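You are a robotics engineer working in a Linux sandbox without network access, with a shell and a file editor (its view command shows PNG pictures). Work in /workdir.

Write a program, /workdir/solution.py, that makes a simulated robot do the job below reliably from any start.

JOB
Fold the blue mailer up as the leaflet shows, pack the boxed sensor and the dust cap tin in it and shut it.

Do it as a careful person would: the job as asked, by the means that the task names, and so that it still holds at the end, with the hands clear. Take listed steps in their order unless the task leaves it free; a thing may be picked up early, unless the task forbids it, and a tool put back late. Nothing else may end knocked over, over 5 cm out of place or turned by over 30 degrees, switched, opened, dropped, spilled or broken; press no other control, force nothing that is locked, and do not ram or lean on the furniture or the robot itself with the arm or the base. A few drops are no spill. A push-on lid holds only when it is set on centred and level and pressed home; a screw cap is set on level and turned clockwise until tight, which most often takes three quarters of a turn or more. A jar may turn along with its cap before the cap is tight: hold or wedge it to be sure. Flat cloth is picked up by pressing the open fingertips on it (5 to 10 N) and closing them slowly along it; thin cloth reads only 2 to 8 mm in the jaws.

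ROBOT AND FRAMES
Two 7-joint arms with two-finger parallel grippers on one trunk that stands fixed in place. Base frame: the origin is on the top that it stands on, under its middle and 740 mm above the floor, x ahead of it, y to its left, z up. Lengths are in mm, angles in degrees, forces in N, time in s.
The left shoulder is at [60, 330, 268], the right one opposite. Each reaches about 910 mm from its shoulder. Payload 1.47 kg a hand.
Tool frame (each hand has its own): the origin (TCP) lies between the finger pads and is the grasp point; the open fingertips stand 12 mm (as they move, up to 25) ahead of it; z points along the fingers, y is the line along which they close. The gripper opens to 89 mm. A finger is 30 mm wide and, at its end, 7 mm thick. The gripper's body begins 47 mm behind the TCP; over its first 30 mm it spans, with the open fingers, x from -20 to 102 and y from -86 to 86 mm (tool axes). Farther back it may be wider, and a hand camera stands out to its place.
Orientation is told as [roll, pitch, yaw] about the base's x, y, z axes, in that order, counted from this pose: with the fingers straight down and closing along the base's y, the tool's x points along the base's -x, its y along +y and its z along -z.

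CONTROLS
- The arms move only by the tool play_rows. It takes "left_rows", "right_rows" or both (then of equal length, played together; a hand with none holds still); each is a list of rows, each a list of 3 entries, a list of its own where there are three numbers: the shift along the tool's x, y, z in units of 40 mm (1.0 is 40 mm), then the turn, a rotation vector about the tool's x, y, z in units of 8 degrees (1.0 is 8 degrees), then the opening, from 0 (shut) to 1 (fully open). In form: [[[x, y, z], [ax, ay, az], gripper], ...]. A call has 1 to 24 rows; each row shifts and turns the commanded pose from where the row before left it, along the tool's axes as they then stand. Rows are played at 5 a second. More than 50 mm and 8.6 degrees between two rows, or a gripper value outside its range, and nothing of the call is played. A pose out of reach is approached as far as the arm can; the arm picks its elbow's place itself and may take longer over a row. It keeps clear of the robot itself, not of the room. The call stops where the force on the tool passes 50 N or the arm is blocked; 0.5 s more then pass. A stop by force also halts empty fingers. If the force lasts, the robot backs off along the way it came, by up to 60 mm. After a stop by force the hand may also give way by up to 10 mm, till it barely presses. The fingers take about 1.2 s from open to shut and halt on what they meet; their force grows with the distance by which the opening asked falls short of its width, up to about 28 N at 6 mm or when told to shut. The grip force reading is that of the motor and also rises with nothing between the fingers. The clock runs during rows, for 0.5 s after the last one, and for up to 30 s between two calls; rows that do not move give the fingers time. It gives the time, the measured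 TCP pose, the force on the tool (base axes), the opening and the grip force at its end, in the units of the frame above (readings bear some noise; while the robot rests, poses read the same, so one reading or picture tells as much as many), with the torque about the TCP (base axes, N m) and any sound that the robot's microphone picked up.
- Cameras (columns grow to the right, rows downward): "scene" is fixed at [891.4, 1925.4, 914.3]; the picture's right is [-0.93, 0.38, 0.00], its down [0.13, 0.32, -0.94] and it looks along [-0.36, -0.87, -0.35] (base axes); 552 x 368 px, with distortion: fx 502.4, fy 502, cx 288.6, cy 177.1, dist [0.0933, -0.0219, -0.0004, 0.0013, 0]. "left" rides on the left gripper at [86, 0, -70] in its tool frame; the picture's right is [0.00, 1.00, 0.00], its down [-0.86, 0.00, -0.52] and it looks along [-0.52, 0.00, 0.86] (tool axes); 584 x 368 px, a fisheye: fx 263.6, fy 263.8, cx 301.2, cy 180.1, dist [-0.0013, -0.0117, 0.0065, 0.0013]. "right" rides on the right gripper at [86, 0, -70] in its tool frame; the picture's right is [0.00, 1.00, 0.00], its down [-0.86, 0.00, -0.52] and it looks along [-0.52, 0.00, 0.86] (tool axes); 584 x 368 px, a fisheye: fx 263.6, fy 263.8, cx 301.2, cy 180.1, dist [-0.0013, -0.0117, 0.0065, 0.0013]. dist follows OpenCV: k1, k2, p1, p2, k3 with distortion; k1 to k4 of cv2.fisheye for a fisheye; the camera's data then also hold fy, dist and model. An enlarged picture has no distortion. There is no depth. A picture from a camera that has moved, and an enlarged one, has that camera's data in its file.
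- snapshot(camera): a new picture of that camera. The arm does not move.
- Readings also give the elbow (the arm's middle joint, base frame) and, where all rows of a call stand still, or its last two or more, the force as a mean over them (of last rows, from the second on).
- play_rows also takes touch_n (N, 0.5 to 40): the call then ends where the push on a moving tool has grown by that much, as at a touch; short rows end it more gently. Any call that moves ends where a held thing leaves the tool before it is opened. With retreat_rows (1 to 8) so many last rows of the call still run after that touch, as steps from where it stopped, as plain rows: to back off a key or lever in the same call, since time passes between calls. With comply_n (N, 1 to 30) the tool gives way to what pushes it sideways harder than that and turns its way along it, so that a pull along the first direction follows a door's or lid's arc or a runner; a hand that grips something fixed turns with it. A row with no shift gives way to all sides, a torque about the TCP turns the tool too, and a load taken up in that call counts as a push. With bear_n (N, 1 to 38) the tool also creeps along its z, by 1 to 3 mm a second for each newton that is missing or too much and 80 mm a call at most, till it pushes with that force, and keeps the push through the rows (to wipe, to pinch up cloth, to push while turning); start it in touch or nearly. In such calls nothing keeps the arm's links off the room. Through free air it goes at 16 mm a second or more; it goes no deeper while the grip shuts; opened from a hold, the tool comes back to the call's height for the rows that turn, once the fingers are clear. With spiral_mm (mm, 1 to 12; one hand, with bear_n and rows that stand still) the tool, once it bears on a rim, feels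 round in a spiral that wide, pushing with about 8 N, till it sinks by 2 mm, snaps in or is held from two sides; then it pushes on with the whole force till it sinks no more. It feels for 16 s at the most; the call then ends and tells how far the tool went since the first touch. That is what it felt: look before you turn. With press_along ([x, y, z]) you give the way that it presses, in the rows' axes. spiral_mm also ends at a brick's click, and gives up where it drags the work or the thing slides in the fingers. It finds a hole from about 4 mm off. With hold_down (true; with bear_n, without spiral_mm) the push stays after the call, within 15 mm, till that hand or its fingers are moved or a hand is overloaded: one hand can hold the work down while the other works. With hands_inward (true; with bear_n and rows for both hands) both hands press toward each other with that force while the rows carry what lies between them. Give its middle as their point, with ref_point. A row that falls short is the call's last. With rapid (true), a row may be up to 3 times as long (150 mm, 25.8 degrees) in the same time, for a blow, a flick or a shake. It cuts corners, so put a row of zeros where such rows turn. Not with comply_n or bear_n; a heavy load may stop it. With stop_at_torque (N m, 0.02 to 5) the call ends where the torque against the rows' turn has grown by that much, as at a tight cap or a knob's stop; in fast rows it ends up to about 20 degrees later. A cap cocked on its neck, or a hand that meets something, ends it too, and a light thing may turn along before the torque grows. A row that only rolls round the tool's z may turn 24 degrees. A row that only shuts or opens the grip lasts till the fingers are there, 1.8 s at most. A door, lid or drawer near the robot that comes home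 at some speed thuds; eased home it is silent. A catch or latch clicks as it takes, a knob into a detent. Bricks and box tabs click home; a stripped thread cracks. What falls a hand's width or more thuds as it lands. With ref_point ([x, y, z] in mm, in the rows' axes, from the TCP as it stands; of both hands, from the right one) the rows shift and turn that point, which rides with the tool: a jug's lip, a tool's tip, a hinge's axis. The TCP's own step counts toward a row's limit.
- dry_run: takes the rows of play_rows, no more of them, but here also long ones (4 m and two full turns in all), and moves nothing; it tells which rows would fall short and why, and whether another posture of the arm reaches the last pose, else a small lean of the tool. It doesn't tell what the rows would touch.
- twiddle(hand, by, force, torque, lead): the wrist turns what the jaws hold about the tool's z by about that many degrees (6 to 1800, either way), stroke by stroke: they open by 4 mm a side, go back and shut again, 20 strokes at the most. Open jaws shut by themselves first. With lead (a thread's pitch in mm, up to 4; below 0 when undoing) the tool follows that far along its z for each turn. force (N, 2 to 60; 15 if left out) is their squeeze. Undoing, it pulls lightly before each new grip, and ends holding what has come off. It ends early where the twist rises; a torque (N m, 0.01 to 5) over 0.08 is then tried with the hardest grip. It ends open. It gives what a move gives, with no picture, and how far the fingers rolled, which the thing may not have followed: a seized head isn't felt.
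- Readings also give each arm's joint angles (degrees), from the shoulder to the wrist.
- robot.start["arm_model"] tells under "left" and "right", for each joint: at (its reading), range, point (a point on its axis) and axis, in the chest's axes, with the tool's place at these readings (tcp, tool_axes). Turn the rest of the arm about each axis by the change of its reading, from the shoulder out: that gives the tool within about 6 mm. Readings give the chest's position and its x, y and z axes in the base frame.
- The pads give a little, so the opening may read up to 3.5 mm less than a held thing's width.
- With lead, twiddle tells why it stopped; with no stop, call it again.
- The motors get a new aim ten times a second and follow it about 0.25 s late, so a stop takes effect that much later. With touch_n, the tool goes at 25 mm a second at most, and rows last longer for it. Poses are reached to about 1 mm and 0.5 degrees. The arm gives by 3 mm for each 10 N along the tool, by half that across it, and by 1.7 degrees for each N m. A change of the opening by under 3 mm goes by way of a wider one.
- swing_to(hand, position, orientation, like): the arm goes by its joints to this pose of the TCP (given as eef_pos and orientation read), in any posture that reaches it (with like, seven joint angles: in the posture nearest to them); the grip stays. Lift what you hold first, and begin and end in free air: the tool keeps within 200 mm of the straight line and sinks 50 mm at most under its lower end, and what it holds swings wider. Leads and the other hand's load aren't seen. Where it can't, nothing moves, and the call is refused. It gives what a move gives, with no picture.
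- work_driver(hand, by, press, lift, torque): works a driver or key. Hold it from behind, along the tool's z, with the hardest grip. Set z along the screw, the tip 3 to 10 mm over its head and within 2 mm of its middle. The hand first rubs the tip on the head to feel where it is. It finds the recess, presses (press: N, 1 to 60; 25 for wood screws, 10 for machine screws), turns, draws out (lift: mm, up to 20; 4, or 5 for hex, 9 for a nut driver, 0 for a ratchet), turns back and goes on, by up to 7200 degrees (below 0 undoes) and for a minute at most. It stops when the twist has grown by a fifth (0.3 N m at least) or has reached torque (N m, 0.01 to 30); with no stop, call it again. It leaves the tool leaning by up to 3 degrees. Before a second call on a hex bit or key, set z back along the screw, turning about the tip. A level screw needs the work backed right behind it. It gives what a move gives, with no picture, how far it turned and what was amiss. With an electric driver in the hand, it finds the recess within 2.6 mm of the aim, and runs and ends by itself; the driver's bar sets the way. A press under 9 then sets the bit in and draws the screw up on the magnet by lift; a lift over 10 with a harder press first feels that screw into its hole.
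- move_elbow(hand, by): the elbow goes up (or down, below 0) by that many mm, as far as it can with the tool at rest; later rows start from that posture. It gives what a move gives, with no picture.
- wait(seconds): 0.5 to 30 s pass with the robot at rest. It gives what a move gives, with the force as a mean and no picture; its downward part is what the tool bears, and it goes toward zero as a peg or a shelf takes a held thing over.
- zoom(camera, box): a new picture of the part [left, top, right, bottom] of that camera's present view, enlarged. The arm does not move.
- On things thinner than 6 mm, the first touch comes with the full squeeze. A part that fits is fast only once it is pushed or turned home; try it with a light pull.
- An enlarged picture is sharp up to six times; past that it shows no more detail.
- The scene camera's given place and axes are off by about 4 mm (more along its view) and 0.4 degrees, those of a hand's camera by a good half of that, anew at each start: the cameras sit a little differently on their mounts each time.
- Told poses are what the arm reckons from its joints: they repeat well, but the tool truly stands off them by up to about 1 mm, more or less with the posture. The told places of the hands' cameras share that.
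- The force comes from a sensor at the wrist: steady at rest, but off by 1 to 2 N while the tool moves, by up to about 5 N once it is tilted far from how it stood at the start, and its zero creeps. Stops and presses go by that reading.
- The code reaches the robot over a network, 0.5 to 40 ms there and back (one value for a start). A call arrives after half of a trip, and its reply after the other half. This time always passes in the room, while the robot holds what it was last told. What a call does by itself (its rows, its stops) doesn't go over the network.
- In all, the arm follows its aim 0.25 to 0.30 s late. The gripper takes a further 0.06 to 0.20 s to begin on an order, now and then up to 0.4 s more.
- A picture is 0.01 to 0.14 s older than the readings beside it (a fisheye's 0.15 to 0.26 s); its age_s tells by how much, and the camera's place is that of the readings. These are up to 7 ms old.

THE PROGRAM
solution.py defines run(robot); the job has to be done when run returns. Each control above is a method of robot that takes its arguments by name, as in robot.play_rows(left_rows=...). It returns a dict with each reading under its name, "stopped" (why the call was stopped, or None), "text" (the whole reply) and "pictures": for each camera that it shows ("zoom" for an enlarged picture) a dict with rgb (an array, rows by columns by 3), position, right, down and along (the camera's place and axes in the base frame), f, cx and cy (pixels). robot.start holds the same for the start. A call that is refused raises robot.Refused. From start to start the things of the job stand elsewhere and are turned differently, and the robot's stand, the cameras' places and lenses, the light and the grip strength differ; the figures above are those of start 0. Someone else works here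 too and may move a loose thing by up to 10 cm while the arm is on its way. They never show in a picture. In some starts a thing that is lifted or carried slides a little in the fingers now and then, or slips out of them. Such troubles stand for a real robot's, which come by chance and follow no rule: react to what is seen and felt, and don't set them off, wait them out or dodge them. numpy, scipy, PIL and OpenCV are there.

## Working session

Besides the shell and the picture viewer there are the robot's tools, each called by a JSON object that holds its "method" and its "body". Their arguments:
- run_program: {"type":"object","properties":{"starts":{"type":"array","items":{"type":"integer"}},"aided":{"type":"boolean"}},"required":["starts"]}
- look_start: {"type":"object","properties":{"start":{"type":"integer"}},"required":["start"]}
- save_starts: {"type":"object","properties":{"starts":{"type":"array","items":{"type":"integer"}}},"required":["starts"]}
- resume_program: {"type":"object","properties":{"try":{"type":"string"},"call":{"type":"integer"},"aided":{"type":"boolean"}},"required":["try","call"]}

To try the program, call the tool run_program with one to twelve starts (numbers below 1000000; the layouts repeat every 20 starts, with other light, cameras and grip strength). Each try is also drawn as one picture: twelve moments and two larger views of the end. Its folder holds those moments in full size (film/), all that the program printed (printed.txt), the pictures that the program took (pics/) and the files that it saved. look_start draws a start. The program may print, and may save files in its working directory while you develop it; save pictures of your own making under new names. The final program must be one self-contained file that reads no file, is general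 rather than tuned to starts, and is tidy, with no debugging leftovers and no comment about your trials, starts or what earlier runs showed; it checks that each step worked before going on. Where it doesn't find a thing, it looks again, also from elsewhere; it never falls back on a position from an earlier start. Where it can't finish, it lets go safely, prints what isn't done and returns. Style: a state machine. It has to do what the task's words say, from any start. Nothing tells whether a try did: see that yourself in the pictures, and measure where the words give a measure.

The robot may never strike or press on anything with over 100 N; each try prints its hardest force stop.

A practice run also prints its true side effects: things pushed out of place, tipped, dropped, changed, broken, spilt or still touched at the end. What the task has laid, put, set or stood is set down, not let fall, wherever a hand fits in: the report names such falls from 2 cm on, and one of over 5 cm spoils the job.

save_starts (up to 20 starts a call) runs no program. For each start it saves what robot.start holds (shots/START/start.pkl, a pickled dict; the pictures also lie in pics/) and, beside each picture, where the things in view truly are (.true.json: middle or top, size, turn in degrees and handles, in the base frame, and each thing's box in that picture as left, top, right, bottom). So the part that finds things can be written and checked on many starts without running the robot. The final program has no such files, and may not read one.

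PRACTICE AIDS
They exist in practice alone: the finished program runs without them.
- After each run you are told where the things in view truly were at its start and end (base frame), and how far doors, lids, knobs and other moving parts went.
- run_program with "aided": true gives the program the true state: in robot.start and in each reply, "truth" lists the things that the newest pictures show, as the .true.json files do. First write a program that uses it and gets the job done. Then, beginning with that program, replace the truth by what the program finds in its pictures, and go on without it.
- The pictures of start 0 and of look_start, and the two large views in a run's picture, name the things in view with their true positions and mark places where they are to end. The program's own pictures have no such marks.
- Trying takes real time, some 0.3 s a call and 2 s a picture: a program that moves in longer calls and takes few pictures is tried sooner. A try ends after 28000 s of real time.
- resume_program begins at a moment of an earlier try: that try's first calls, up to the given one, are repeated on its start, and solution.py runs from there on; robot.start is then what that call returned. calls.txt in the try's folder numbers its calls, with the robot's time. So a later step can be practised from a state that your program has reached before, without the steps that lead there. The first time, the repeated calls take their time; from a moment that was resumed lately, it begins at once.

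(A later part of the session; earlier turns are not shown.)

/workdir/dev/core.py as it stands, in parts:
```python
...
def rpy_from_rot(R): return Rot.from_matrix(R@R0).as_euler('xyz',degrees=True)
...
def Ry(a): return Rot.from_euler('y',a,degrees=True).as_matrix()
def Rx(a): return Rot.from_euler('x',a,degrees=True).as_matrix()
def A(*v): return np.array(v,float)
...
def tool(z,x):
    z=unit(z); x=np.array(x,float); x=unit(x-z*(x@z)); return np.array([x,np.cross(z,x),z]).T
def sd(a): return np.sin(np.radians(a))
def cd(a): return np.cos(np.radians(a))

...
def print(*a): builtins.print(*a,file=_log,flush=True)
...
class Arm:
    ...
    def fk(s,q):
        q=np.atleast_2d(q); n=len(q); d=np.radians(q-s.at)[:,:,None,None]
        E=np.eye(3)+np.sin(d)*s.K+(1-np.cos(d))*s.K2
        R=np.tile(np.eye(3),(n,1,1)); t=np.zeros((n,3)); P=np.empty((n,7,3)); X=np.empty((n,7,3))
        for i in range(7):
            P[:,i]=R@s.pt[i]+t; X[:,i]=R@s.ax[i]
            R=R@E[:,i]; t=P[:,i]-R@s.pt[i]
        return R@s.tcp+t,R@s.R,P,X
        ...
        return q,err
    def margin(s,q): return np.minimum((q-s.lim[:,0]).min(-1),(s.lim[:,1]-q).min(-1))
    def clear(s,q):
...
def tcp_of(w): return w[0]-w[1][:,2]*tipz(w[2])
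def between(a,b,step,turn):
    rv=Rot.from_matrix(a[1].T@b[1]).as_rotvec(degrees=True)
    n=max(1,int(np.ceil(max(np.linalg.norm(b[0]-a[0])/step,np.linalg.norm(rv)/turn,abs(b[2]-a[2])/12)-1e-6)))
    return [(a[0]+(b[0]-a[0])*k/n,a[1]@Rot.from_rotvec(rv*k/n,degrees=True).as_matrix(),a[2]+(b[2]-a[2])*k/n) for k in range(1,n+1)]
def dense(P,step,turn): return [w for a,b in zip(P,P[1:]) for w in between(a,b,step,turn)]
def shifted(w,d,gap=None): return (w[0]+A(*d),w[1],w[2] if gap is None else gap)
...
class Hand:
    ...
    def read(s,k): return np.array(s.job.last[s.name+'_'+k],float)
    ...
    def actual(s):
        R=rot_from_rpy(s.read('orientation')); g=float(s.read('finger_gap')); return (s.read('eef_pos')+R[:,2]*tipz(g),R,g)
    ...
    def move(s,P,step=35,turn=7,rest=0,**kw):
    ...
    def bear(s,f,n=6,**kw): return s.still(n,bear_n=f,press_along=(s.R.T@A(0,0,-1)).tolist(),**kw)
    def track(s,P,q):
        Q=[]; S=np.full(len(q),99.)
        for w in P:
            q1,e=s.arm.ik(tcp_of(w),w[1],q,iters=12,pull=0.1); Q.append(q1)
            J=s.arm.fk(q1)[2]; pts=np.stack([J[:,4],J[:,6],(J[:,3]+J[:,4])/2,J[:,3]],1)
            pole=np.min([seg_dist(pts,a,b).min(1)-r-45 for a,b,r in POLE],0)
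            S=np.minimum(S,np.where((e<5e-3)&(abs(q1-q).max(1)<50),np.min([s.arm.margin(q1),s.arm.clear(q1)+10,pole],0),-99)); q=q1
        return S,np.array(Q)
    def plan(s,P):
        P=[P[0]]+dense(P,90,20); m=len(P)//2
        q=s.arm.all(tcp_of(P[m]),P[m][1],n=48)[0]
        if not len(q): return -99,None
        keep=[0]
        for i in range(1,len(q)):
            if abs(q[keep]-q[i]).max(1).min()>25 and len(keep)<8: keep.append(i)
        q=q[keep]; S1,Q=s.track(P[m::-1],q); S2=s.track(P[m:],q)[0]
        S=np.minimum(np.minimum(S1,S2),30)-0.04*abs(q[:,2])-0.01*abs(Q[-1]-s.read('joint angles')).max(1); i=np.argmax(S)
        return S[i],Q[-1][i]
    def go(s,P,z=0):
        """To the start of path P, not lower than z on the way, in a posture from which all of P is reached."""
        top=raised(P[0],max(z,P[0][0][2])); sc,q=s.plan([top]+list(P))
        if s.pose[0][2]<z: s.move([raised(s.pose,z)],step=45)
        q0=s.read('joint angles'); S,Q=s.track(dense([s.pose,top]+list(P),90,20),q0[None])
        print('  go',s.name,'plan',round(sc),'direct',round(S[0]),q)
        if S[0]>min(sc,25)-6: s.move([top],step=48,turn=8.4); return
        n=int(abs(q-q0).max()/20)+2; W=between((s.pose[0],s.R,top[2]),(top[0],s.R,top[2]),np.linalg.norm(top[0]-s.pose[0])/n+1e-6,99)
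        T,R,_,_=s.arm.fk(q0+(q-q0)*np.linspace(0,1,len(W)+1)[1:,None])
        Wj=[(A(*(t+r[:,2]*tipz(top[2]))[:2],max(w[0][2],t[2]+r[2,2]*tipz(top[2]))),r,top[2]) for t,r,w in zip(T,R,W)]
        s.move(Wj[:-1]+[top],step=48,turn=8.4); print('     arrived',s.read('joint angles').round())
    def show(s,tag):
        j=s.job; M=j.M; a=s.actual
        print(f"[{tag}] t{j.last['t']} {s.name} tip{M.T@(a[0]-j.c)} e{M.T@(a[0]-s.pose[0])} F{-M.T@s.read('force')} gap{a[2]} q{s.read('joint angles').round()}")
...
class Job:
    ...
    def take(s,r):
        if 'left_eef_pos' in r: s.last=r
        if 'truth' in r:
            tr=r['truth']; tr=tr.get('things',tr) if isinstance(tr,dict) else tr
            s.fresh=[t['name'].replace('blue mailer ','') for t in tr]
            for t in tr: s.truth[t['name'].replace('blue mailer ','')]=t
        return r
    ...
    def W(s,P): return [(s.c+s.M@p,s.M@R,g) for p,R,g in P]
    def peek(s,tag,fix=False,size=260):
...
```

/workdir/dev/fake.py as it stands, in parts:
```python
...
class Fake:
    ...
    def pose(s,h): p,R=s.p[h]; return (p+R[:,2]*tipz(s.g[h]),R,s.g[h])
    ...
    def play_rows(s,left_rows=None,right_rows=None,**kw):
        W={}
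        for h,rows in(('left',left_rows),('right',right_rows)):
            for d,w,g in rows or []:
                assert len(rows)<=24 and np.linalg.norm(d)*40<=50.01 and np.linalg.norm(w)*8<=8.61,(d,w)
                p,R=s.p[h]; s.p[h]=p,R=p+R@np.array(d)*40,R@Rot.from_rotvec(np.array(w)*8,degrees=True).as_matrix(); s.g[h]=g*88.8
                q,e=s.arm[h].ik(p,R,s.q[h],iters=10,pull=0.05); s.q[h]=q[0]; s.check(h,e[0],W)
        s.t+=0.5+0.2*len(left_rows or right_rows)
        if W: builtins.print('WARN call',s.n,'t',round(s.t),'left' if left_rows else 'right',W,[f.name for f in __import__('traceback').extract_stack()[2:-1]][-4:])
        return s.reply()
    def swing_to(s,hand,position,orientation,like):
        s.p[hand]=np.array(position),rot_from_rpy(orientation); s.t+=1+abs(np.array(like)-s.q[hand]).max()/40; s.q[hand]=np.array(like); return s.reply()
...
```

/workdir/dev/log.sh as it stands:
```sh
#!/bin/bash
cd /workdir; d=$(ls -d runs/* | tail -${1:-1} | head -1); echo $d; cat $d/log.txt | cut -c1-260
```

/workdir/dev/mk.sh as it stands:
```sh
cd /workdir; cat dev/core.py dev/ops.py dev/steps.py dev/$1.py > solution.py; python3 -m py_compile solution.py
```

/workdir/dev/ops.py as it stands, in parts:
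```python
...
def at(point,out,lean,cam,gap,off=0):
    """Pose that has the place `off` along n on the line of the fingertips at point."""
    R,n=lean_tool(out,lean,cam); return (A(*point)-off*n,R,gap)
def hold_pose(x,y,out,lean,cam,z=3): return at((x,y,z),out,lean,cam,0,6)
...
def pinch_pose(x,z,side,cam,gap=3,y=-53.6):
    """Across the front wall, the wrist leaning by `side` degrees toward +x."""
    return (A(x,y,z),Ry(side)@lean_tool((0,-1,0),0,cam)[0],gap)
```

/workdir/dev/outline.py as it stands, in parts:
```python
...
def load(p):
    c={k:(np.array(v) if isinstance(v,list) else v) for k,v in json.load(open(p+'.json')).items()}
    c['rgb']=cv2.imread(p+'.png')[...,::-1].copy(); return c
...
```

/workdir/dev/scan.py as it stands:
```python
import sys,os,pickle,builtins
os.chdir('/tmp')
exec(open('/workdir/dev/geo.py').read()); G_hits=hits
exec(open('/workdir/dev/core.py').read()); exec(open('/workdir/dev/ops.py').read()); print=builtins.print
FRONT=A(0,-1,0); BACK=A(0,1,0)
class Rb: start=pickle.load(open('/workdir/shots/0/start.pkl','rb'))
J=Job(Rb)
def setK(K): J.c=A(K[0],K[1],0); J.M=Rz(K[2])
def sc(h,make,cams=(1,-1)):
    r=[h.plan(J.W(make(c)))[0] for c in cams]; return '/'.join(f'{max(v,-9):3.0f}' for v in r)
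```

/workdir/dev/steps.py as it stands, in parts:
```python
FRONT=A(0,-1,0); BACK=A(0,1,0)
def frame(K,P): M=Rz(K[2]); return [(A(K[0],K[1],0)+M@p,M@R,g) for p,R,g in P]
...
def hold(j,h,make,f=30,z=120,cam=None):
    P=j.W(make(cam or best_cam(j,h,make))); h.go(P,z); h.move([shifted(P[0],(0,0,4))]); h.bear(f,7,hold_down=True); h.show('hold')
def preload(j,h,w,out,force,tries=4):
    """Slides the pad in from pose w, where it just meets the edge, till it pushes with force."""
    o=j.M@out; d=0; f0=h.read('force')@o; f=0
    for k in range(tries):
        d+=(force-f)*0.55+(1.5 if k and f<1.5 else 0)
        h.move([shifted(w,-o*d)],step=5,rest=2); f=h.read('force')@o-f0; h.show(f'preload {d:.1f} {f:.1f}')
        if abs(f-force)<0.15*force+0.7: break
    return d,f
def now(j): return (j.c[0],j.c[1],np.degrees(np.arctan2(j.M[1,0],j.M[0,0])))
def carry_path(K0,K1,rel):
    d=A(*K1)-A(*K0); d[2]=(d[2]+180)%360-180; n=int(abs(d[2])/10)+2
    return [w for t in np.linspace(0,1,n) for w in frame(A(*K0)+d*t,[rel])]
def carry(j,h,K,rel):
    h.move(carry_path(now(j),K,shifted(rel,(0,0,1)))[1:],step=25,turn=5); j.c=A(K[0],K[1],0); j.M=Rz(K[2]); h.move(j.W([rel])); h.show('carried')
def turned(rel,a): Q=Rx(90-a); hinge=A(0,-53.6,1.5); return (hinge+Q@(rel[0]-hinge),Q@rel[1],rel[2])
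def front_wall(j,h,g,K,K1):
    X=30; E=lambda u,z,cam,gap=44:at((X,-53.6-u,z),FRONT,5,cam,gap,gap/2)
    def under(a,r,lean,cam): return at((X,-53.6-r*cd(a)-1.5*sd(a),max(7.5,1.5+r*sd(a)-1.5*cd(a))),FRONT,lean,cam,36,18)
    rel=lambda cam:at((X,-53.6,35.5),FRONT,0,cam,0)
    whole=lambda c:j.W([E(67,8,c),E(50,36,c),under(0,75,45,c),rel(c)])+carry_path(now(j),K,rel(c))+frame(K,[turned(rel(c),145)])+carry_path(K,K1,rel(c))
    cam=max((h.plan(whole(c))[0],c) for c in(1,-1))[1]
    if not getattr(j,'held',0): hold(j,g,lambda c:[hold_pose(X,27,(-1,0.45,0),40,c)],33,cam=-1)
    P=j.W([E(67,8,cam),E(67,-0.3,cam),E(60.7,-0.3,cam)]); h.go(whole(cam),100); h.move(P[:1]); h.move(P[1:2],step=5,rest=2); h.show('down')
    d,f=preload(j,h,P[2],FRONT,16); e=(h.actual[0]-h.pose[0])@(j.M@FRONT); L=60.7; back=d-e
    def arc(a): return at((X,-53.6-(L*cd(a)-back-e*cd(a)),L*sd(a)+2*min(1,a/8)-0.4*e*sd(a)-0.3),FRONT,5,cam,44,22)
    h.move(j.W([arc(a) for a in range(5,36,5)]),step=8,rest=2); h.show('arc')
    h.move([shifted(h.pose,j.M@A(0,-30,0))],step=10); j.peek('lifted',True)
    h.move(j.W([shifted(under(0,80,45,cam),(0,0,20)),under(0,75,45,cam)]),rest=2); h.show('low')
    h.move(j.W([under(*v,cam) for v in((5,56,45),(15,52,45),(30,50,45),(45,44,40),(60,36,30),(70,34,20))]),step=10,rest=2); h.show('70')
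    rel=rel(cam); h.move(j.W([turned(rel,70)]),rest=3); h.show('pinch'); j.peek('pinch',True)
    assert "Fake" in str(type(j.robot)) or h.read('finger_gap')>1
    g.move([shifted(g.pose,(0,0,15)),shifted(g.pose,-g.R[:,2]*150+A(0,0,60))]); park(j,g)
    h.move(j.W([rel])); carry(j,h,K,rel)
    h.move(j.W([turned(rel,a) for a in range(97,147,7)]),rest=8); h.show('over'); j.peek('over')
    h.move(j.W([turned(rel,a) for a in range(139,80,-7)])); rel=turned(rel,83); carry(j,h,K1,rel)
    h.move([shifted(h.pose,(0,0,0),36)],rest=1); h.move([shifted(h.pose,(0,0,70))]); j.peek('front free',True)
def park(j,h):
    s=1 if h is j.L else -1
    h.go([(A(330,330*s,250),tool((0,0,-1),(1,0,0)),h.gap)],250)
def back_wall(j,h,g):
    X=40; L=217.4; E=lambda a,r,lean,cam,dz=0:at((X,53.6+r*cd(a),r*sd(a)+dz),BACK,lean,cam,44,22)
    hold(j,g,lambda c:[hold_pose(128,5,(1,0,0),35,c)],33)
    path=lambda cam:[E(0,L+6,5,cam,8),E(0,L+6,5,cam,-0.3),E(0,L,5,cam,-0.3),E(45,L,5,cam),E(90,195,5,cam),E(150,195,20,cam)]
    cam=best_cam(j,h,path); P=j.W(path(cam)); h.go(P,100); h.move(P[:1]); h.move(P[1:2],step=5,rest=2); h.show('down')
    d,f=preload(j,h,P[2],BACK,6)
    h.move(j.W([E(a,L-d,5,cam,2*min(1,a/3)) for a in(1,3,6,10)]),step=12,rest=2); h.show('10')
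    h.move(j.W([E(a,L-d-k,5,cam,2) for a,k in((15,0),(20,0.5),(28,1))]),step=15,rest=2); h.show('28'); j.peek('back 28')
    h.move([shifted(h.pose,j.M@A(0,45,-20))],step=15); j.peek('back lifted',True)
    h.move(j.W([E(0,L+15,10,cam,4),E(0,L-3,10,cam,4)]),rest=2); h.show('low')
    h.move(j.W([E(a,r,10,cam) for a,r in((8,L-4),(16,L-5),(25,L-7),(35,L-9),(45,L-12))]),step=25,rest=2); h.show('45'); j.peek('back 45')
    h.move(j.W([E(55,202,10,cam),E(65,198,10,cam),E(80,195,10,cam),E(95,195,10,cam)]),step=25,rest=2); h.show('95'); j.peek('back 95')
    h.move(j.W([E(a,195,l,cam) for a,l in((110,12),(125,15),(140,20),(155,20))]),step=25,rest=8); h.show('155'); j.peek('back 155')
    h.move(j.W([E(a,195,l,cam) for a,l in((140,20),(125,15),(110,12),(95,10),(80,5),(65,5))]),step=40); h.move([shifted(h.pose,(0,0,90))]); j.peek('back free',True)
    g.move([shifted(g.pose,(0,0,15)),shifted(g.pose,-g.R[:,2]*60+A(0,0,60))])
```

```bash
cd /workdir; sh dev/log.sh
```

```text
runs/019_start0
keys True ['scene', 'right', 'left']
cam dir [ 0.6 -0.8  0. ]
l 1.4 [364.  64. 254.] [  38.  -13.    2.  124.    1.   70. -115.] [222.]
l 2.8 [339.  89. 214.] [ 35. -18.   4. 134.   3.  66. -92.] [183.]
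l 4.2 [313. 114. 173.] [ 32. -23.   7. 145.   6.  60. -70.] [144.]
l 6.1 [288. 138. 133.] [ 28. -28.   9. 155.  10.  55. -49.] [103.]
l 7.5 [262. 163.  92.] [ 24. -32.  13. 165.  15.  49. -29.] [62.]
l 8.5 [262. 163.  40.] [ 25. -21.  14. 168.  17.  35. -30.] [50.]
l 9.3 [248. 153.  68.] [ 27. -29.  15. 168.  18.  43. -27.] [50.]
l 10.4 [262. 163.  59.] [ 25. -14.  -2. 159.  27.  52. -51.] [90.]
l 11.8 [276. 173.  50.] [ 20.   7. -10. 144.  34.  68. -69.] [153.]
l 12.9 [251. 155.  58.] [ 27. -17.   0. 161.  27.  49. -47.] [79.]
l 14.1 [226. 137.  66.] [ 31. -31.  22. 169.  17.  42. -16.] [44.]
l 15.1 [276. 120.  66.] [ 22. -20.  24. 161.  13.  38.  -5.] [80.]
l 16.5 [268. 110.  58.] [  9. -12.  56. 154. -21.  46.  40.] [113.]
l 17.9 [259.  99.  51.] [ 26.  29.  55. 134. -55.  90.  81.] [151.]
l 19.3 [268. 110.  58.] [  3. -14.  62. 154. -18.  46.  37.] [113.]
l 20.6 [276. 120.  66.] [ 19. -20.  28. 161.  15.  38.  -7.] [80.]
l 21.8 [258. 154.  66.] [ 18. -30.  28. 167.  20.  41.   7.] [53.]
l 23.0 [240. 189.  66.] [ 17. -41.  28. 174.  25.  47.  21.] [25.]
l 24.0 [240. 189. 146.] [ 15. -53.  22. 165.  19.  66.  22.] [58.]
l 25.2 [217. 174. 138.] [ 26. -59.  30. 168.  17.  65.  14.] [47.]
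l 26.4 [193. 159. 131.] [ 39. -62.  37. 171.  15.  64.   9.] [36.]
l 27.5 [170. 145. 124.] [ 53. -64.  43. 174.  12.  61.   4.] [26.]
l 29.8 [147. 130. 116.] [113. -47.  -9. 173. -43.  72.  38.] [25.]
l 30.7 [147. 130.  36.] [109. -25. -12. 176. -55.  51.  53.] [17.]
cam dir [ 1. -0.  0.]
r 32.7 [ 403. -363.  232.] [-48. -33.  36. 138.  20.  70. 131.] [169.]
r 34.6 [ 374. -323.  212.] [-36. -39.  31. 146.  22.  68. 110.] [136.]
r 36.6 [ 345. -282.  192.] [-24. -44.  28. 153.  23.  67.  91.] [110.]
r 38.5 [ 316. -242.  172.] [-14. -48.  28. 158.  26.  66.  73.] [88.]
r 40.4 [ 288. -201.  152.] [ -2. -50.  28. 162.  27.  63.  57.] [71.]
r 42.4 [ 259. -161.  132.] [ 10. -48.  29. 165.  29.  59.  42.] [62.]
r 44.3 [ 230. -120.  112.] [ 20. -42.  31. 165.  30.  53.  26.] [60.]
r 45.3 [ 230. -114.   32.] [ 20. -23.  38. 170.  35.  30.  25.] [46.]
r 46.3 [230. -82. 109.] [ 20. -35.  36. 161.  30.  49.  31.] [79.]
r 47.3 [230. -50. 186.] [ 18. -38.  35. 148.  27.  63.  35.] [129.]
r 48.2 [230.  26. 206.] [ 14. -25.  44. 135.  23.  62.  46.] [182.]
r 49.2 [230. 103. 227.] [  8. -10.  56. 120.  12.  62.  60.] [237.]
r 50.2 [230. 187. 181.] [ 14.  13.  60. 116. -10.  46.  78.] [252.]
r 51.2 [230. 271. 135.] [ 30.  29.  48. 108. -26.  35.  89.] [283.]
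dict_keys(['stopped', 'text', 'right hand would fall short', 'truth', 'pictures']) right hand would fall short: row 1, 2 (row 1: the arm would meet the other arm; short by 0.0 mm and 24.0 degrees; another posture of the arm reaches the last pose)
```

```bash
cd /workdir; cat > dev/s2.py <<'E'
exec(open('/workdir/dev/scan.py').read())
log=pickle.load(open('/workdir/runs/019_start0/qlog.pkl','rb'))
def ik(s,p,R,q,w,g,pw):
    q=q[None].copy(); mid=s.lim.mean(1); half=(s.lim[:,1]-s.lim[:,0])/2
    for k in range(8):
        t,Q,P,X=s.fk(q); e=np.hstack([(p-t)/300,Rot.from_matrix(R@Q.transpose(0,2,1)).as_rotvec()])
        Jt=np.concatenate([np.cross(X,t[:,None]-P)/300,X],2); Jm=Jt.transpose(0,2,1); Ji=Jt@np.linalg.inv(Jm@Jt+1e-4*np.eye(6))
        u=(q-mid)/half; dq=(Ji@e[...,None])[...,0]
        if k<2: dq-=((np.eye(7)-Ji@Jm)@(g*w*np.sign(u)*abs(u)**pw)[...,None])[...,0]
        q=q+np.degrees(dq)
    return q[0]
for w,g,pw in [(np.ones(7),0,1)]+[(np.ones(7),g,pw) for g in(0.01,0.03,0.1) for pw in(1,3,5)]+[(A(0,0,1,0,0,0,0),g,1) for g in(0.01,0.03,0.1)]:
    err=[]
    for h in(J.L,J.R):
        q=h.read('joint angles'); a=(h.tcp,h.R,0)
        for n,t,R,qq in log:
            if n!=h.name: continue
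            for b in between(a,(t,R,0),48,8.4): q=ik(h.arm,b[0],b[1],q,w,g,pw)
            a=(t,R,0); err.append(abs(q-qq).max())
    print(w,g,pw,np.mean(err).round(1),np.round(err).astype(int))
E
python3 dev/s2.py
```

```text
keys True ['scene', 'right', 'left']
[1. 1. 1. 1. 1. 1. 1.] 0 1 4.9 [ 0  1  1  1  1  0  0  1  2  2  2  2  3  1  1  0  0  0  1  0  0  2 61 82  0  1  1  0  0  0  1  2  2  1  1  2  6  5]
[1. 1. 1. 1. 1. 1. 1.] 0.01 1 4.6 [ 0  0  0  0  0  0  0  1  1  2  2  2  2  1  2  1  1  1  1  0  1  1 60 80  0  0  0  1  1  1  1  2  1  2  2  2  0  1]
[1. 1. 1. 1. 1. 1. 1.] 0.01 3 5.4 [ 0  1  1  1  1  1  0  1  2  2  3  2  3  1  1  0  0  1  1  0  1  2 61 82  1  1  2  1  1  1  1  3  3  2  2  4  9  6]
[1. 1. 1. 1. 1. 1. 1.] 0.01 5 5.2 [ 0  1  1  1  1  1  0  1  2  2  2  2  3  1  1  0  0  0  1  0  0  2 61 82  1  1  1  1  1  1  1  2  2  1  2  4  8  6]
[1. 1. 1. 1. 1. 1. 1.] 0.03 1 5.7 [ 1  1  1  0  0  0  0  1  1  1  1  1  2  1  1  1  1  1  1  2  3  2 56 76  1  1  2  3  3  4  4  6  4  5  7  8  7  4]
[1. 1. 1. 1. 1. 1. 1.] 0.03 3 6.3 [ 1  1  1  1  1  1  1  1  2  3  3  3  4  0  2  1  1  1  1  1  1  2 61 82  2  3  3  2  2  3  3  5  4  4  4  7 13  9]
[1. 1. 1. 1. 1. 1. 1.] 0.03 5 5.8 [ 1  1  1  1  1  1  1  1  2  2  3  2  3  1  1  0  0  1  1  0  1  2 61 82  1  2  2  1  2  2  2  4  4  3  4  6 11  8]
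[1. 1. 1. 1. 1. 1. 1.] 0.1 1 8.8 [ 2  2  2  1  1  2  2  2  0  1  0  1  3  5 14  9  8  7  6  6  8  8 50 68  4  6  6  8  7  8  8 11  9 10 11 15 14 10]
[1. 1. 1. 1. 1. 1. 1.] 0.1 3 11.8 [ 1  2  3  3  3  2  2  2  3  4  4  3  5  1  1  0  0  1  1  0  1  1 60 80  4  7  7  7  7  7  7 11  9  8 10 15 69 94]
[1. 1. 1. 1. 1. 1. 1.] 0.1 5 8.1 [ 1  2  2  2  1  1  1  1  2  3  3  2  3  1  2  0  1  1  2  1  2  3 62 83  3  5  5  4  5  5  6  9  8  7  9 14 25 19]
[0. 0. 1. 0. 0. 0. 0.] 0.01 1 4.8 [ 0  1  1  1  1  1  1  1  2  3  3  3  4  0  2  1  1  1  1  0  0  1 60 81  0  0  0  1  1  1  1  1  1  1  2  2  1  2]
[0. 0. 1. 0. 0. 0. 0.] 0.03 1 6.4 [ 0  1  1  1  1  1  1  2  3  3  3  4  6  2  3  3  3  3  2  3  3  3 56 76  1  1  1  3  3  3  4  5  4  5  7  9  8  4]
[0. 0. 1. 0. 0. 0. 0.] 0.1 1 12.7 [ 1  1  2  2  3  4  4  5  5  4  5  6 12 10 21 15 15 14 12 12 14 15 44 60  3  4  6  8  9 10 13 17 15 17 21 27 28 20]
```

```bash
cd /workdir; python3 - <<'E'
s=open('dev/core.py').read()
s=s.replace("def margin(s,q): return np.minimum((q-s.lim[:,0]).min(-1),(s.lim[:,1]-q).min(-1))","def margin(s,q): return (np.minimum(q-s.lim[:,0],s.lim[:,1]-q)*A(1,1,1,2,1,1,1)).min(-1)")
s=s.replace("q1,e=s.arm.ik(tcp_of(w),w[1],q,iters=12,pull=0.1)","q1,e=s.arm.ik(tcp_of(w),w[1],q,iters=12)")
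a=s.index("    def plan(s,P):"); b=s.index("    def go(s,P,z=0):")
s=s[:a]+'''    def plan(s,P):
        P=[P[0]]+dense(P,70,14); t=tcp_of(P[0]); w=t-P[0][1][:,2]*247-s.arm.pt[0]; j1=-np.degrees(np.arctan2(w[1],w[0]))
        q,e=s.arm.ik(t,P[0][1],[(j1-0.7*a,-20,a,140,0,60,b) for a in(-60,-30,0,30,60) for b in(-120,0,120)],iters=30)
        q=q[e<2e-3]
        if not len(q): return -99,None
        S,Q=s.track(P,q); S=np.minimum(S,25)-0.05*abs(q[:,2])-0.1*np.maximum(abs(Q[...,4]).max(0)-90,0)-0.01*abs(q-s.read('joint angles')).max(1); i=np.argmax(S)
        return S[i],q[i]
'''+s[b:]
s=s.replace("S,Q=s.track(dense([s.pose,top]+list(P),90,20),q0[None])","S,Q=s.track(dense([s.pose,top]+list(P),70,14),q0[None])")
s=s.replace("if S[0]>min(sc,25)-6:","if S[0]>min(sc,18)-4:")
s=s.replace("print('     arrived',s.read('joint angles').round())","""S=s.track(dense([top]+list(P),70,14),s.read('joint angles')[None])[0]; print('     arrived',s.read('joint angles').round(),S)
        if S[0]<min(sc,18)-4:
            try: s.job.take(s.job.robot.swing_to(hand=s.name,position=tcp_of(top).tolist(),orientation=rpy_from_rot(top[1]).tolist(),like=q.tolist()))
            except s.job.robot.Refused as e: print('   refused',e)""")
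open('dev/core.py','w').write(s)
s=open('dev/fake.py').read().replace("iters=10,pull=0.05","iters=10"); open('dev/fake.py','w').write(s)
E
sed -i 's/hold_pose(128,5,(1,0,0),35,c)/hold_pose(128,-5,(1,0,0),35,c)/' dev/steps.py; sh dev/mk.sh e10;  python3 dev/fake.py 0; grep -E "go|arr" /tmp/log.txt; cat > dev/s1.py <<'E'
exec(open('/workdir/dev/scan.py').read())
L=217.4
for K in [(x,y,a) for x in(270,) for y in(100,115,130,145) for a in(170,180,190)]:
    setK(K); o=[]
    o.append('pinch '+sc(J.L,lambda c:[at((30,-53.6-34*cd(a),1.5+34*sd(a)),FRONT,90-a,c,0) for a in(80,90)]))
    o.append('over '+sc(J.L,lambda c:[at((30,-53.6-34*cd(a),1.5+34*sd(a)),FRONT,90-a,c,0) for a in(80,145)]))
    for x,out,lean in((125,(1,0,0),35),(125,(1,0.4,0),35),(150,(1,0,0),20)):
        o.append(f'hold{x} '+sc(J.L,lambda c:[hold_pose(x,5,out,lean,c)]))
    E=lambda a,r,lean,cam,dz=0:at((40,53.6+r*cd(a),r*sd(a)+dz),BACK,lean,cam,44,22)
    o.append('back '+sc(J.R,lambda cam:[E(0,L+6,5,cam),E(45,L,5,cam),E(90,195,5,cam),E(150,195,30,cam)]))
    print(K,' '.join(o))
E
python3 dev/s1.py
```

```text
WARN call 20 t 38 left {'lim': -1} ['front_wall', 'carry', 'move', 'play']
WARN call 21 t 39 left {'lim': -1} ['front_wall', 'carry', 'move', 'play']
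WARN call 22 t 40 left {'lim': -1} ['front_wall', 'move', 'play']
WARN call 44 t 77 right {'arms': -21} ['back_wall', 'move', 'play']
WARN call 46 t 80 right {'arms': -8} ['back_wall', 'move', 'play']
t 82.04875541215134 calls 50
  go left plan 16 direct 12 [ 12.  -35.5  25.6 163.7  24.1  53.5 -36.2]
     arrived [ 23. -34.  14. 164.  16.  51. -30.] [11.8]
  go right plan 23 direct -99 [  0.  -42.   -0.  144.7  -0.   77.3  -0. ]
     arrived [-11. -43.   8. 145.   6.  78.  -6.] [72.7]
[carried] t29.6 left tip[ 30.  -53.6  35.5] e[ 0.  0. -0.] F[0. 0. 0.] gap0.0 q[ 18. -14.  29. 162.  13.  31.  -5.]
[carried] t38.8 left tip[ 30.  -57.7  35.2] e[-0.  0. -0.] F[0. 0. 0.] gap0.0 q[ 16. -37.  27. 179.  38.  37.   8.]
  go left plan 8 direct -99 [ 154.2  -68.1  -43.8  170.7  -60.3  104.8 -122.4]
     arrived [  96.  -53.   11.  176.  -28.   67. -154.] [2.]
  go right plan 22 direct 22 [  4.  -49.6  47.7 164.8  45.9  59.2  14.1]
keys True ['scene', 'right', 'left']
(270, 100, 170) pinch  14/ 16 over  14/ 16 hold125   7/  8 hold125  20/ 22 hold150   3/  3 back   6/  3
(270, 100, 180) pinch   9/ 11 over   9/ 11 hold125  17/ 18 hold125  -5/ -3 hold150  17/ 17 back  15/  5
(270, 100, 190) pinch   5/  5 over   5/  5 hold125  -8/ -6 hold125  -9/ -9 hold150  14/ 15 back  21/ 12
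(270, 115, 170) pinch  12/ 14 over  12/ 14 hold125   1/  2 hold125  18/ 19 hold150  -4/ -9 back  11/  7
(270, 115, 180) pinch   6/  8 over   6/  8 hold125  17/ 18 hold125   5/  7 hold150  12/ 12 back  19/  9
(270, 115, 190) pinch   2/  1 over   2/  1 hold125   2/  3 hold125  -8/ -6 hold150  22/ 24 back  24/ 16
(270, 130, 170) pinch   6/ 11 over   6/ 11 hold125  -9/ -9 hold125  13/ 13 hold150  -9/ -9 back  16/ 10
(270, 130, 180) pinch   3/  5 over   3/  5 hold125  11/ 13 hold125  16/ 18 hold150   6/  6 back  20/ 13
(270, 130, 190) pinch  -2/  1 over  -2/  1 hold125  13/ 14 hold125  -1/  1 hold150  20/ 20 back  23/ 17
(270, 145, 170) pinch   4/  9 over   4/  9 hold125  -9/ -9 hold125   8/  9 hold150  -9/ -9 back  19/  9
(270, 145, 180) pinch   1/  3 over   1/  3 hold125   6/  7 hold125  22/ 23 hold150   0/  0 back  21/ 17
(270, 145, 190) pinch  -9/ -3 over  -9/ -3 hold125  21/ 22 hold125   8/  9 hold150  15/ 17 back  23/ 18
```

```bash
cd /workdir; python3 - <<'E'
s=open('dev/steps.py').read()
a=s.index("def front_wall"); b=s.index("def park(")
s=s[:a]+'''def lift_front(j,h,g):
    X=30; E=lambda u,z,cam,gap=44:at((X,-53.6-u,z),FRONT,5,cam,gap,gap/2)
    def under(a,r,lean,cam): return at((X,-53.6-r*cd(a)-1.5*sd(a),max(7.5,1.5+r*sd(a)-1.5*cd(a))),FRONT,lean,cam,36,18)
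    whole=lambda c:j.W([E(67,8,c),E(50,36,c),under(0,75,45,c),under(105,44,20,c)])
    cam=max((h.plan(whole(c))[0],c) for c in(1,-1))[1]
    if not getattr(j,'held',0): hold(j,g,lambda c:[hold_pose(X,27,(-1,0.45,0),40,c)],33,cam=-1)
    P=j.W([E(67,8,cam),E(67,-0.3,cam),E(60.7,-0.3,cam)]); h.go(whole(cam),100); h.move(P[:1]); h.move(P[1:2],step=5,rest=2); h.show('down')
    d,f=preload(j,h,P[2],FRONT,16); e=(h.actual[0]-h.pose[0])@(j.M@FRONT); L=60.7; back=d-e
    def arc(a): return at((X,-53.6-(L*cd(a)-back-e*cd(a)),L*sd(a)+2*min(1,a/8)-0.4*e*sd(a)-0.3),FRONT,5,cam,44,22)
    h.move(j.W([arc(a) for a in range(5,36,5)]),step=8,rest=2); h.show('arc')
    h.move([shifted(h.pose,j.M@A(0,-30,0))],step=10)
    h.move(j.W([shifted(under(0,80,45,cam),(0,0,20)),under(0,75,45,cam)]),rest=2); h.show('low')
    h.move(j.W([under(*v,cam) for v in((5,56,45),(15,52,45),(30,50,45),(45,46,40),(60,44,30),(75,44,25),(90,44,20),(105,44,20))]),step=12,rest=2); h.show('105')
    h.move(j.W([under(*v,cam) for v in((85,44,20),(65,44,20),(50,46,25),(50,110,25))]))
    g.move([shifted(g.pose,(0,0,15)),shifted(g.pose,-g.R[:,2]*150+A(0,0,60))]); park(j,g); j.peek('lifted',True)
def grip_wall(j,h,X,more,side=0,a=None):
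    a=j.truth['front wall']['now'] if a is None else a
    rel=lambda c:pinch_pose(X,35.5,side,c,0); out=lambda c,r:shifted(turned(rel(c),a),-turned(rel(c),a)[1][:,2]*r,44)
    whole=lambda c:j.W([out(c,50),out(c,0),rel(c)])+more(rel(c))
    c=max((h.plan(whole(c))[0],c) for c in(1,-1))[1]
    h.go(whole(c),130); h.move(j.W([out(c,50),out(c,0)])); h.move(j.W([turned(rel(c),a)]),rest=3); h.show('pinch'); h.move(j.W([rel(c)])); return rel(c)
def let_go(j,h): h.move([shifted(h.pose,(0,0,0),40)],rest=1); h.move([shifted(h.pose,-h.R[:,2]*70)])
def set_front(j,h,K):
    rel=grip_wall(j,h,-40,lambda r:carry_path(now(j),K,r)+frame(K,[turned(r,145)])); carry(j,h,K,rel)
    h.move(j.W([turned(rel,a) for a in range(97,147,7)]),rest=8); h.show('over'); j.peek('over')
    h.move(j.W([turned(rel,a) for a in range(139,80,-7)])); let_go(j,h); j.peek('front free',True)
'''+s[b:]
open('dev/steps.py','w').write(s)
E
cat > dev/e10.py <<'E'
def run(robot):
    j=Job(robot); j.peek('start',True); j.held=1; j.R.gap=0
    lift_front(j,j.L,j.R); set_front(j,j.L,(270,105,180))
    back_wall(j,j.R,j.L)
E
sed -i "s/a=j.truth\['front wall'\]\['now'\] if a is None/a=max(50,j.truth['front wall']['now']) if a is None/" dev/steps.py
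sh dev/mk.sh e10;  python3 dev/fake.py 0; grep -E "go|arr|155" /tmp/log.txt
```

```text
t 80.72392058161755 calls 50
  go left plan 23 direct 23 [ 12.  -35.5  25.6 163.7  24.1  53.5 -36.2]
  go right plan 23 direct -99 [  0.  -42.   -0.  144.7  -0.   77.3  -0. ]
     arrived [-11. -43.   8. 145.   6.  78.  -6.] [72.7]
  go left plan 25 direct 37 [ 12.7  -1.5   5.4 136.2  32.9  74.3 -53.3]
[carried] t35.4 left tip[-40.  -53.6  35.5] e[-0. -0. -0.] F[0. 0. 0.] gap0.0 q[ 25. -12.  11. 162.   4.  30.  31.]
  go left plan 17 direct 10 [131.5 -45.5 -28.1 168.3 -52.5  79.3  46.2]
     arrived [ 64. -54.  45. 173.  -0.  54.   4.] [9.5]
  go right plan 19 direct 14 [-12.5 -70.9  56.7 166.2  58.7  78.9  -1.7]
[155] t75.4 right tip[  40.  -143.8   89.9] e[ 0.  0. -0.] F[0. 0. 0.] gap44.0 q[-63. -32. 131. 113.  52.  36.  36.]
<back 155> t75.4 box [199.0, 81.0, 2.0] 126.0 tilt0 
```

{"method": "resume_program", "body": {"try": "016_start0", "call": 21, "aided": true}}

```text
start 0: the program ran to its end; ended at 151 s after 59 calls; force stops 0; side effects: none; picture: runs/020_start0/film.png
truly, at the start (base frame, mm): blue mailer middle [199.0, 81.0, 2.0], turned 126.0 degrees; boxed sensor middle [225.0, -218.0, 10.0], turned -41.0 degrees; blue mailer inside top [196.0, 79.0, 3.0], turned 126.0 degrees; dust cap tin middle [240.0, -320.0, 9.0], turned -59.0 degrees; blue mailer left front ear middle [330.0, 42.0, 2.0], turned to -0.0 degrees (shut 90.0, open 0.0); blue mailer left wall top middle [289.0, -42.0, 2.0], turned to 0.0 degrees (shut 90.0, open 0.0); blue mailer left outer wall middle [269.0, -15.0, 2.0], turned to -0.0 degrees (shut 90.0, open 0.0); blue mailer left inner wall middle [309.0, -69.0, 2.0], turned to 0.0 degrees (shut 90.0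, open 0.0); blue mailer front wall middle [267.0, 131.0, 2.0], turned to 0.0 degrees (shut 90.0, open 0.0); blue mailer left back ear middle [196.0, -55.0, 2.0], turned to 0.0 degrees (shut 90.0, open 0.0); blue mailer back wall middle [131.0, 32.0, 2.0], turned to -0.0 degrees (shut 90.0, open 0.0); blue mailer right front ear middle [202.0, 218.0, 2.0], turned to -0.0 degrees (shut 90.0, open 0.0); blue mailer right outer wall middle [129.0, 178.0, 2.0], turned to -0.0 degrees (shut 90.0, open 0.0); blue mailer left lid wing middle [123.0, -97.0, 2.0], turned to 0.0 degrees (shut 90.0, open 0.0); blue mailer right wall top middle [110.0, 205.0, 2.0], turned to 0.0 degrees (shut 90.0, open 0.0); blue mailer lid middle [65.0, -16.0, 2.0], turned to -0.0 degrees (shut 90.0, open 0.0)
truly, at the end (base frame, mm): blue mailer middle [269.0, 103.0, 2.0], turned 180.0 degrees; boxed sensor middle [250.0, -320.0, 10.0], turned 1.0 degrees; blue mailer inside top [269.0, 99.0, 3.0], turned 180.0 degrees; dust cap tin middle [239.0, -400.0, 9.0], turned -149.0 degrees; blue mailer right inner wall middle [82.0, 104.0, 2.0], turned to -0.0 degrees (shut 90.0, open 0.0); blue mailer right wall top middle [116.0, 104.0, 2.0], turned to 1.3 degrees (shut 90.0, open 0.0); blue mailer right front ear middle [160.0, 164.0, 30.0], turned to -1.9 degrees (shut 90.0, open 0.0); blue mailer right outer wall middle [150.0, 103.0, 2.0], turned to -0.0 degrees (shut 90.0, open 0.0); blue mailer right back ear middle [160.0, 21.0, 2.0], turned to 0.6 degrees (shut 90.0, open 0.0); blue mailer front wall middle [269.0, 164.0, 31.0], turned to 77.2 degrees (shut 90.0, open 0.0); blue mailer right lid wing middle [169.0, -63.0, 2.0], turned to 0.0 degrees (shut 90.0, open 0.0); blue mailer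 back wall middle [268.0, 19.0, 2.0], turned to 0.0 degrees (shut 90.0, open 0.0); blue mailer lid middle [268.0, -63.0, 2.0], turned to 0.0 degrees (shut 90.0, open 0.0); blue mailer left front ear middle [377.0, 164.0, 30.0], turned to -1.9 degrees (shut 90.0, open 0.0); blue mailer left outer wall middle [388.0, 103.0, 2.0], turned to 0.4 degrees (shut 90.0, open 0.0); blue mailer left back ear middle [377.0, 21.0, 2.0], turned to 0.5 degrees (shut 90.0, open 0.0)
truly, parts that move: blue mailer left front ear turns from 90 (shut) to 0 (open) degrees: -0 at the start, -15 to -0 on the way, -1.9 at the end; blue mailer left wall top turns from 90 (shut) to 0 (open) degrees: 0 at the start, -0.1 to 0 on the way, -0.1 at the end; blue mailer left outer wall turns from 90 (shut) to 0 (open) degrees: -0 at the start, -0 to 0.8 on the way, 0.4 at the end; blue mailer left inner wall turns from 90 (shut) to 0 (open) degrees: 0 at the start, 0 to 0 on the way, -0 at the end; blue mailer front wall turns from 90 (shut) to 0 (open) degrees: 0 at the start, 0 to 144 on the way, 77.2 at the end; blue mailer left back ear turns from 90 (shut) to 0 (open) degrees: 0 at the start, 0 to 0.6 on the way, 0.5 at the end; blue mailer back wall turns from 90 (shut) to 0 (open) degrees: -0 at the start, -0 to 5.2 on the way, 0 at the end; blue mailer right front ear turns from 90 (shut) to 0 (open) degrees: -0 at the start, -15 to -0 on the way, -1.9 at the end
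```

```bash
cd /workdir; sh dev/log.sh
```

```text
runs/020_start0
keys True []
<start> t46.7 box [200.0, 82.0, 2.0] 126.0 tilt0 
  go left plan 22 direct -99 [ 11.7 -35.5  25.5 163.7  24.1  53.5 -36.5]
     arrived [ -38.   68.  107.  145.  119.  -78. -126.] [9.3]
[down] t59.4 left tip[ 29.7 -98.4   2.4] e[-0.3  0.3  0.8] F[ 0.5  0.2 -1.2] gap43.6 q[ 10. -12.  32. 169.  27.  25. -38.]
[preload 8.8 19.3] t61.8 left tip[ 29.5 -89.7   4. ] e[-0.5 -6.1  2.4] F[-1.3 19.5 -0.5] gap47.2 q[ 11. -14.  34. 170.  28.  25. -35.]
[preload 7.0 16.3] t63.0 left tip[ 29.6 -90.    3.5] e[-0.4 -4.6  1.9] F[-1.6 16.5 -0.3] gap46.8 q[ 11. -13.  34. 169.  28.  25. -36.]
[arc] t65.4 left tip[ 29.7 -77.8  39.2] e[-0.3 -2.6  1.9] F[-1.1  9.9 -2.6] gap45.6 q[ 14. -25.  32. 169.  30.  37. -34.]
[low] t68.9 left tip[  30.  -115.7   20.4] e[0.  0.1 0.2] F[-0.2  0.   0.7] gap36.4 q[  0.  12.   9. 145.  33.  63. -70.]
[105] t72.3 left tip[ 29.5 -28.6  52. ] e[-0.5 -1.9  1.4] F[ 1.5  3.8 -0.4] gap36.8 q[ 16. -24.  27. 166.  41.  49. -45.]
  go right plan 24 direct -99 [  0.  -42.   -0.  144.7  -0.   77.3   0. ]
     arrived [  6. -42.  -3. 146.  -3.  77.   4.] [72.6]
<lifted> t84.2 box [199.0, 82.0, 2.0] 126.0 tilt0 fw=49
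  go left plan 25 direct 38 [ 12.6  -1.5   5.4 136.2  32.8  74.4 -53.4]
[pinch] t90.3 left tip[-39.3 -75.2  27.9] e[0.7 0.2 0.3] F[-0.3  0.5 -0.2] gap2.9 q[  8.  10.  16. 143.  39.  56. -60.]
[carried] t95.9 left tip[-40.4 -53.9  36.3] e[-0.4 -0.3  0.8] F[-0.5 -0.  -1.7] gap2.9 q[  6. -14.  32. 162.  14.  31.  24.]
[over] t99.6 left tip[-40.6 -24.9  22.4] e[-0.6  0.5  1.8] F[-1.8 -0.9 -4.6] gap3.2 q[ 24.  40.  38. 114. -41.  95.  89.]
<over> t99.6 box [270.0, 104.0, 2.0] -179.0 tilt0 fw=144 lfe=-15 rfe=-15
<front free> t106.0 box [269.0, 104.0, 2.0] 180.0 tilt0 fw=77 lfe=-2 rfe=-2
  go left plan 17 direct 11 [131.7 -45.1 -28.1 168.1 -52.4  79.2  46.3]
     arrived [ 63. -54.  46. 172.   1.  54.   3.] [10.]
[hold] t117.0 left tip[123.   -5.4   3.8] e[0. 0. 0.] F[  2.    7.  -30.8] gap0.0 q[128. -10. -34. 170. -67.  46.  65.]
  go right plan 19 direct 10 [-12.3 -71.4  56.6 166.4  58.7  79.3  -1.8]
     arrived [ 24. -44.  24. 171.  25.  50.  27.] [10.7]
[down] t124.3 right tip[ 40.2 255.    2.6] e[ 0.2 -0.1  1. ] F[ 1.1  0.6 -1.7] gap44.5 q[ 18. -19.  38. 175.  42.  22.  15.]
[preload 3.3 8.5] t125.7 right tip[ 40.2 249.8   2.2] e[0.2 4.1 0.6] F[ 1.3 -7.9 -4.7] gap46.0 q[ 17. -18.  40. 174.  41.  21.  18.]
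[preload 1.9 7.3] t126.8 right tip[ 40.2 249.9   2.3] e[0.2 2.8 0.7] F[ 2.1 -6.7 -4.5] gap46.0 q[ 17. -18.  40. 174.  41.  21.  18.]
[10] t128.8 right tip[ 41.4 246.3  40. ] e[ 1.4  2.5 -1.4] F[-1.2 -4.  -0.5] gap45.2 q[ 18. -31.  37. 173.  38.  36.  20.]
[28] t131.0 right tip[ 40.5 221.3 105.2] e[0.5 0.2 0.6] F[0.1 0.  0.3] gap44.5 q[ 18. -42.  34. 166.  33.  52.  25.]
<back 28> t131.0 box [269.0, 104.0, 2.0] 180.0 tilt0 fw=77 rfe=-2
<back lifted> t132.4 box [269.0, 104.0, 2.0] 180.0 tilt0 fw=77 lfe=-2 rfe=-2
[low] t134.8 right tip[ 40.5 246.2   7.7] e[ 0.5 -0.2 -0.2] F[-0.5 -0.1 -0.9] gap44.5 q[ 45. -18.   5. 178.  32.  15.  20.]
[45] t137.7 right tip[ 40.  177.1 149.3] e[ 0.  -0.   0.2] F[-0.1  0.1 -0.1] gap44.5 q[ 39. -37.  14. 160.  19.  50.  39.]
<back 45> t137.7 box [269.0, 103.0, 2.0] 180.0 tilt0 fw=77 rfe=-2
[95] t140.8 right tip[ 40.   15.  198.5] e[0.  0.1 0.4] F[0.3 0.1 0.2] gap44.5 q[ 37. -11.  28. 131.  12.  50.  58.]
<back 95> t140.8 box [269.0, 103.0, 2.0] 180.0 tilt0 fw=77 lfe=-2 rfe=-2
[155] t145.3 right tip[  40.3 -143.6   90. ] e[0.3 0.2 0.1] F[0.4 0.  0.3] gap44.5 q[ 47.  23.  26. 117.  -8.  23.  77.]
<back 155> t145.3 box [269.0, 103.0, 2.0] 180.0 tilt0 fw=77 lfe=-2 rfe=-2
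<back free> t149.5 box [269.0, 103.0, 2.0] 180.0 tilt0 fw=77 lfe=-2 rfe=-2
```

```bash
cd /workdir; cat > dev/s1.py <<'E'
exec(open('/workdir/dev/scan.py').read()); exec(open('/workdir/dev/steps.py').read())
def rod(a,cam,r=185,x=-52,lean=50):
    off=np.interp(a,[0,30,60,90,120,150],[0,0,0,0,0,0])
    return at((x,53.6+r*cd(a),1.5+r*sd(a)),(-1,0,0),lean,cam,0,0)
setK((270,105,180))
for cam in(1,-1):
    print('cam',rod(0,cam)[1][:,0],J.R.plan(J.W([rod(a,cam) for a in(3,45,90,120,150)])))
    for a in(3,10,20,35,50,65,80,95,110,125,140,155):
        w=rod(a,cam); o=[]
        ok=[b for b in np.arange(a+40,a-20,-0.5) if any(k[1]!='table' for k in G_hits(w,{'back':b,'front':77},lim=0))]
        b=max(ok) if ok else a
        print(a,b,list(G_hits(w,{'back':b,'front':77},lim=1)))
E
python3 dev/s1.py
```

```text
keys True ['scene', 'right', 'left']
cam [ 0. -1.  0.] (np.float64(-101.5012986868929), array([ 19.1,  33.2,   4.2, 113.3,  15.8,  81.1, -75.7]))
3 43.0 [('cam', 'wing-')]
10 50.0 [('cam', 'wing-')]
20 54.0 [('cam', 'wing-')]
35 46.5 [('fin-', 'tuck')]
50 59.0 [('fin-', 'tuck')]
65 72.0 [('pad+', 'tuck'), ('pad-', 'tuck')]
80 85.5 [('pad+', 'tuck'), ('pad-', 'tuck')]
95 100.5 [('pad+', 'tuck'), ('pad-', 'tuck')]
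110 115.5 [('pad+', 'tuck')]
125 130.0 [('pad+', 'tuck')]
140 144.5 [('pad+', 'tuck')]
155 158.5 [('pad+', 'tuck')]
cam [-0.  1.  0.] (np.float64(-100.19038628652478), array([ 28.8,  33.4,  -6.2, 112.9,  20.3,  82.7, 100.3]))
3 27.0 [('knu+', 'tuck')]
10 32.5 [('knu+', 'tuck')]
20 34.5 [('fin+', 'tuck')]
35 46.5 [('fin+', 'tuck')]
50 59.0 [('fin+', 'tuck')]
65 72.0 [('pad+', 'tuck')]
80 85.5 [('pad+', 'tuck'), ('pad-', 'tuck')]
95 100.5 [('pad+', 'tuck'), ('pad-', 'tuck')]
110 115.5 [('pad-', 'tuck')]
125 130.0 [('pad-', 'tuck')]
140 144.5 [('pad-', 'tuck')]
155 158.5 [('pad-', 'tuck')]
```

```bash
cd /workdir; python3 - <<'E'
s=open('dev/steps.py').read()
a=s.index("def set_front"); b=s.index("def park(")
s=s[:a]+'''def set_front(j,h,K):
    rel=grip_wall(j,h,-40,lambda r:carry_path(now(j),K,r)+frame(K,[turned(r,145)])); carry(j,h,K,rel)
    h.move(j.W([turned(rel,a) for a in range(97,147,7)]),rest=8); h.show('over'); j.peek('over')
    h.move(j.W([turned(rel,a) for a in range(139,80,-7)])); return rel
def tilted(side,pitch,camdir): return Rx(-pitch)@Ry(side)@tool((0,0,-1),camdir)
def rod(a,x=-54,r=185,z=8):
    side=np.interp(a,[40,90,130],[-50,-35,-15]); pitch=np.interp(a,[40,90,140],[0,15,20])
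    return (A(x,53.6+r*cd(a),max(z,1.5+r*sd(a))),tilted(side,pitch,(0,1,0)),0)
def back_wall(j,h,g,rel):
    path=[rod(0,-130),rod(0),rod(45),rod(90),rod(150)]; h.go(j.W(path),100)
    g.move(j.W([shifted(turned(rel,68),(0,0,28))])); j.peek('raised')
    h.move(j.W(path[:2]),rest=2); h.show('under')
    g.move(j.W([turned(rel,76)])); j.peek('on rod'); let_go(j,g)
    hold(j,g,lambda c:[hold_pose(45,-5,(1,0,0),35,c)],30,z=90,cam=-1); j.peek('held',True)
    h.move(j.W([rod(a) for a in range(10,51,10)]),step=25,rest=2); h.show('50'); j.peek('back 50')
    h.move(j.W([rod(a) for a in (60,70,80,88)]),step=25,rest=2); h.show('88'); j.peek('back 88')
    h.move(j.W([rod(a) for a in (70,55,40)]),step=35)
    g.move([shifted(g.pose,(0,0,10))]); g.move(j.W([shifted(hold_pose(128,-5,(1,0,0),35,-1),(0,0,6))])); g.bear(30,7,hold_down=True); j.peek('held 2',True)
    h.move(j.W([rod(a) for a in range(50,121,10)]),step=35,rest=2); h.show('120'); j.peek('back 120')
    h.move(j.W([rod(a) for a in (130,140,148)]),step=25,rest=8); h.show('148'); j.peek('back 148')
    h.move(j.W([rod(a) for a in range(135,50,-15)]),step=40); h.move(j.W([rod(60,-150)])); j.peek('back free',True)
    g.move([shifted(g.pose,(0,0,15)),shifted(g.pose,-g.R[:,2]*60+A(0,0,60))])
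'''+s[b:s.index("def back_wall")]+s[s.index("def shift_item"):] if "def shift_item" in s else s[:a]+'''XXX'''
open('/tmp/new_steps.py','w').write(s)
E
grep -n "^def \|XXX" /tmp/new_steps.py
```

```text
2:def frame(K,P): M=Rz(K[2]); return [(A(K[0],K[1],0)+M@p,M@R,g) for p,R,g in P]
3:def best_cam(j,h,make):
5:def hold(j,h,make,f=30,z=120,cam=None):
7:def preload(j,h,w,out,force,tries=4):
15:def now(j): return (j.c[0],j.c[1],np.degrees(np.arctan2(j.M[1,0],j.M[0,0])))
16:def carry_path(K0,K1,rel):
19:def carry(j,h,K,rel):
21:def turned(rel,a): Q=Rx(90-a); hinge=A(0,-53.6,1.5); return (hinge+Q@(rel[0]-hinge),Q@rel[1],rel[2])
22:def lift_front(j,h,g):
37:def grip_wall(j,h,X,more,side=0,a=None):
43:def let_go(j,h): h.move([shifted(h.pose,(0,0,0),40)],rest=1); h.move([shifted(h.pose,-h.R[:,2]*70)])
44:XXX
```

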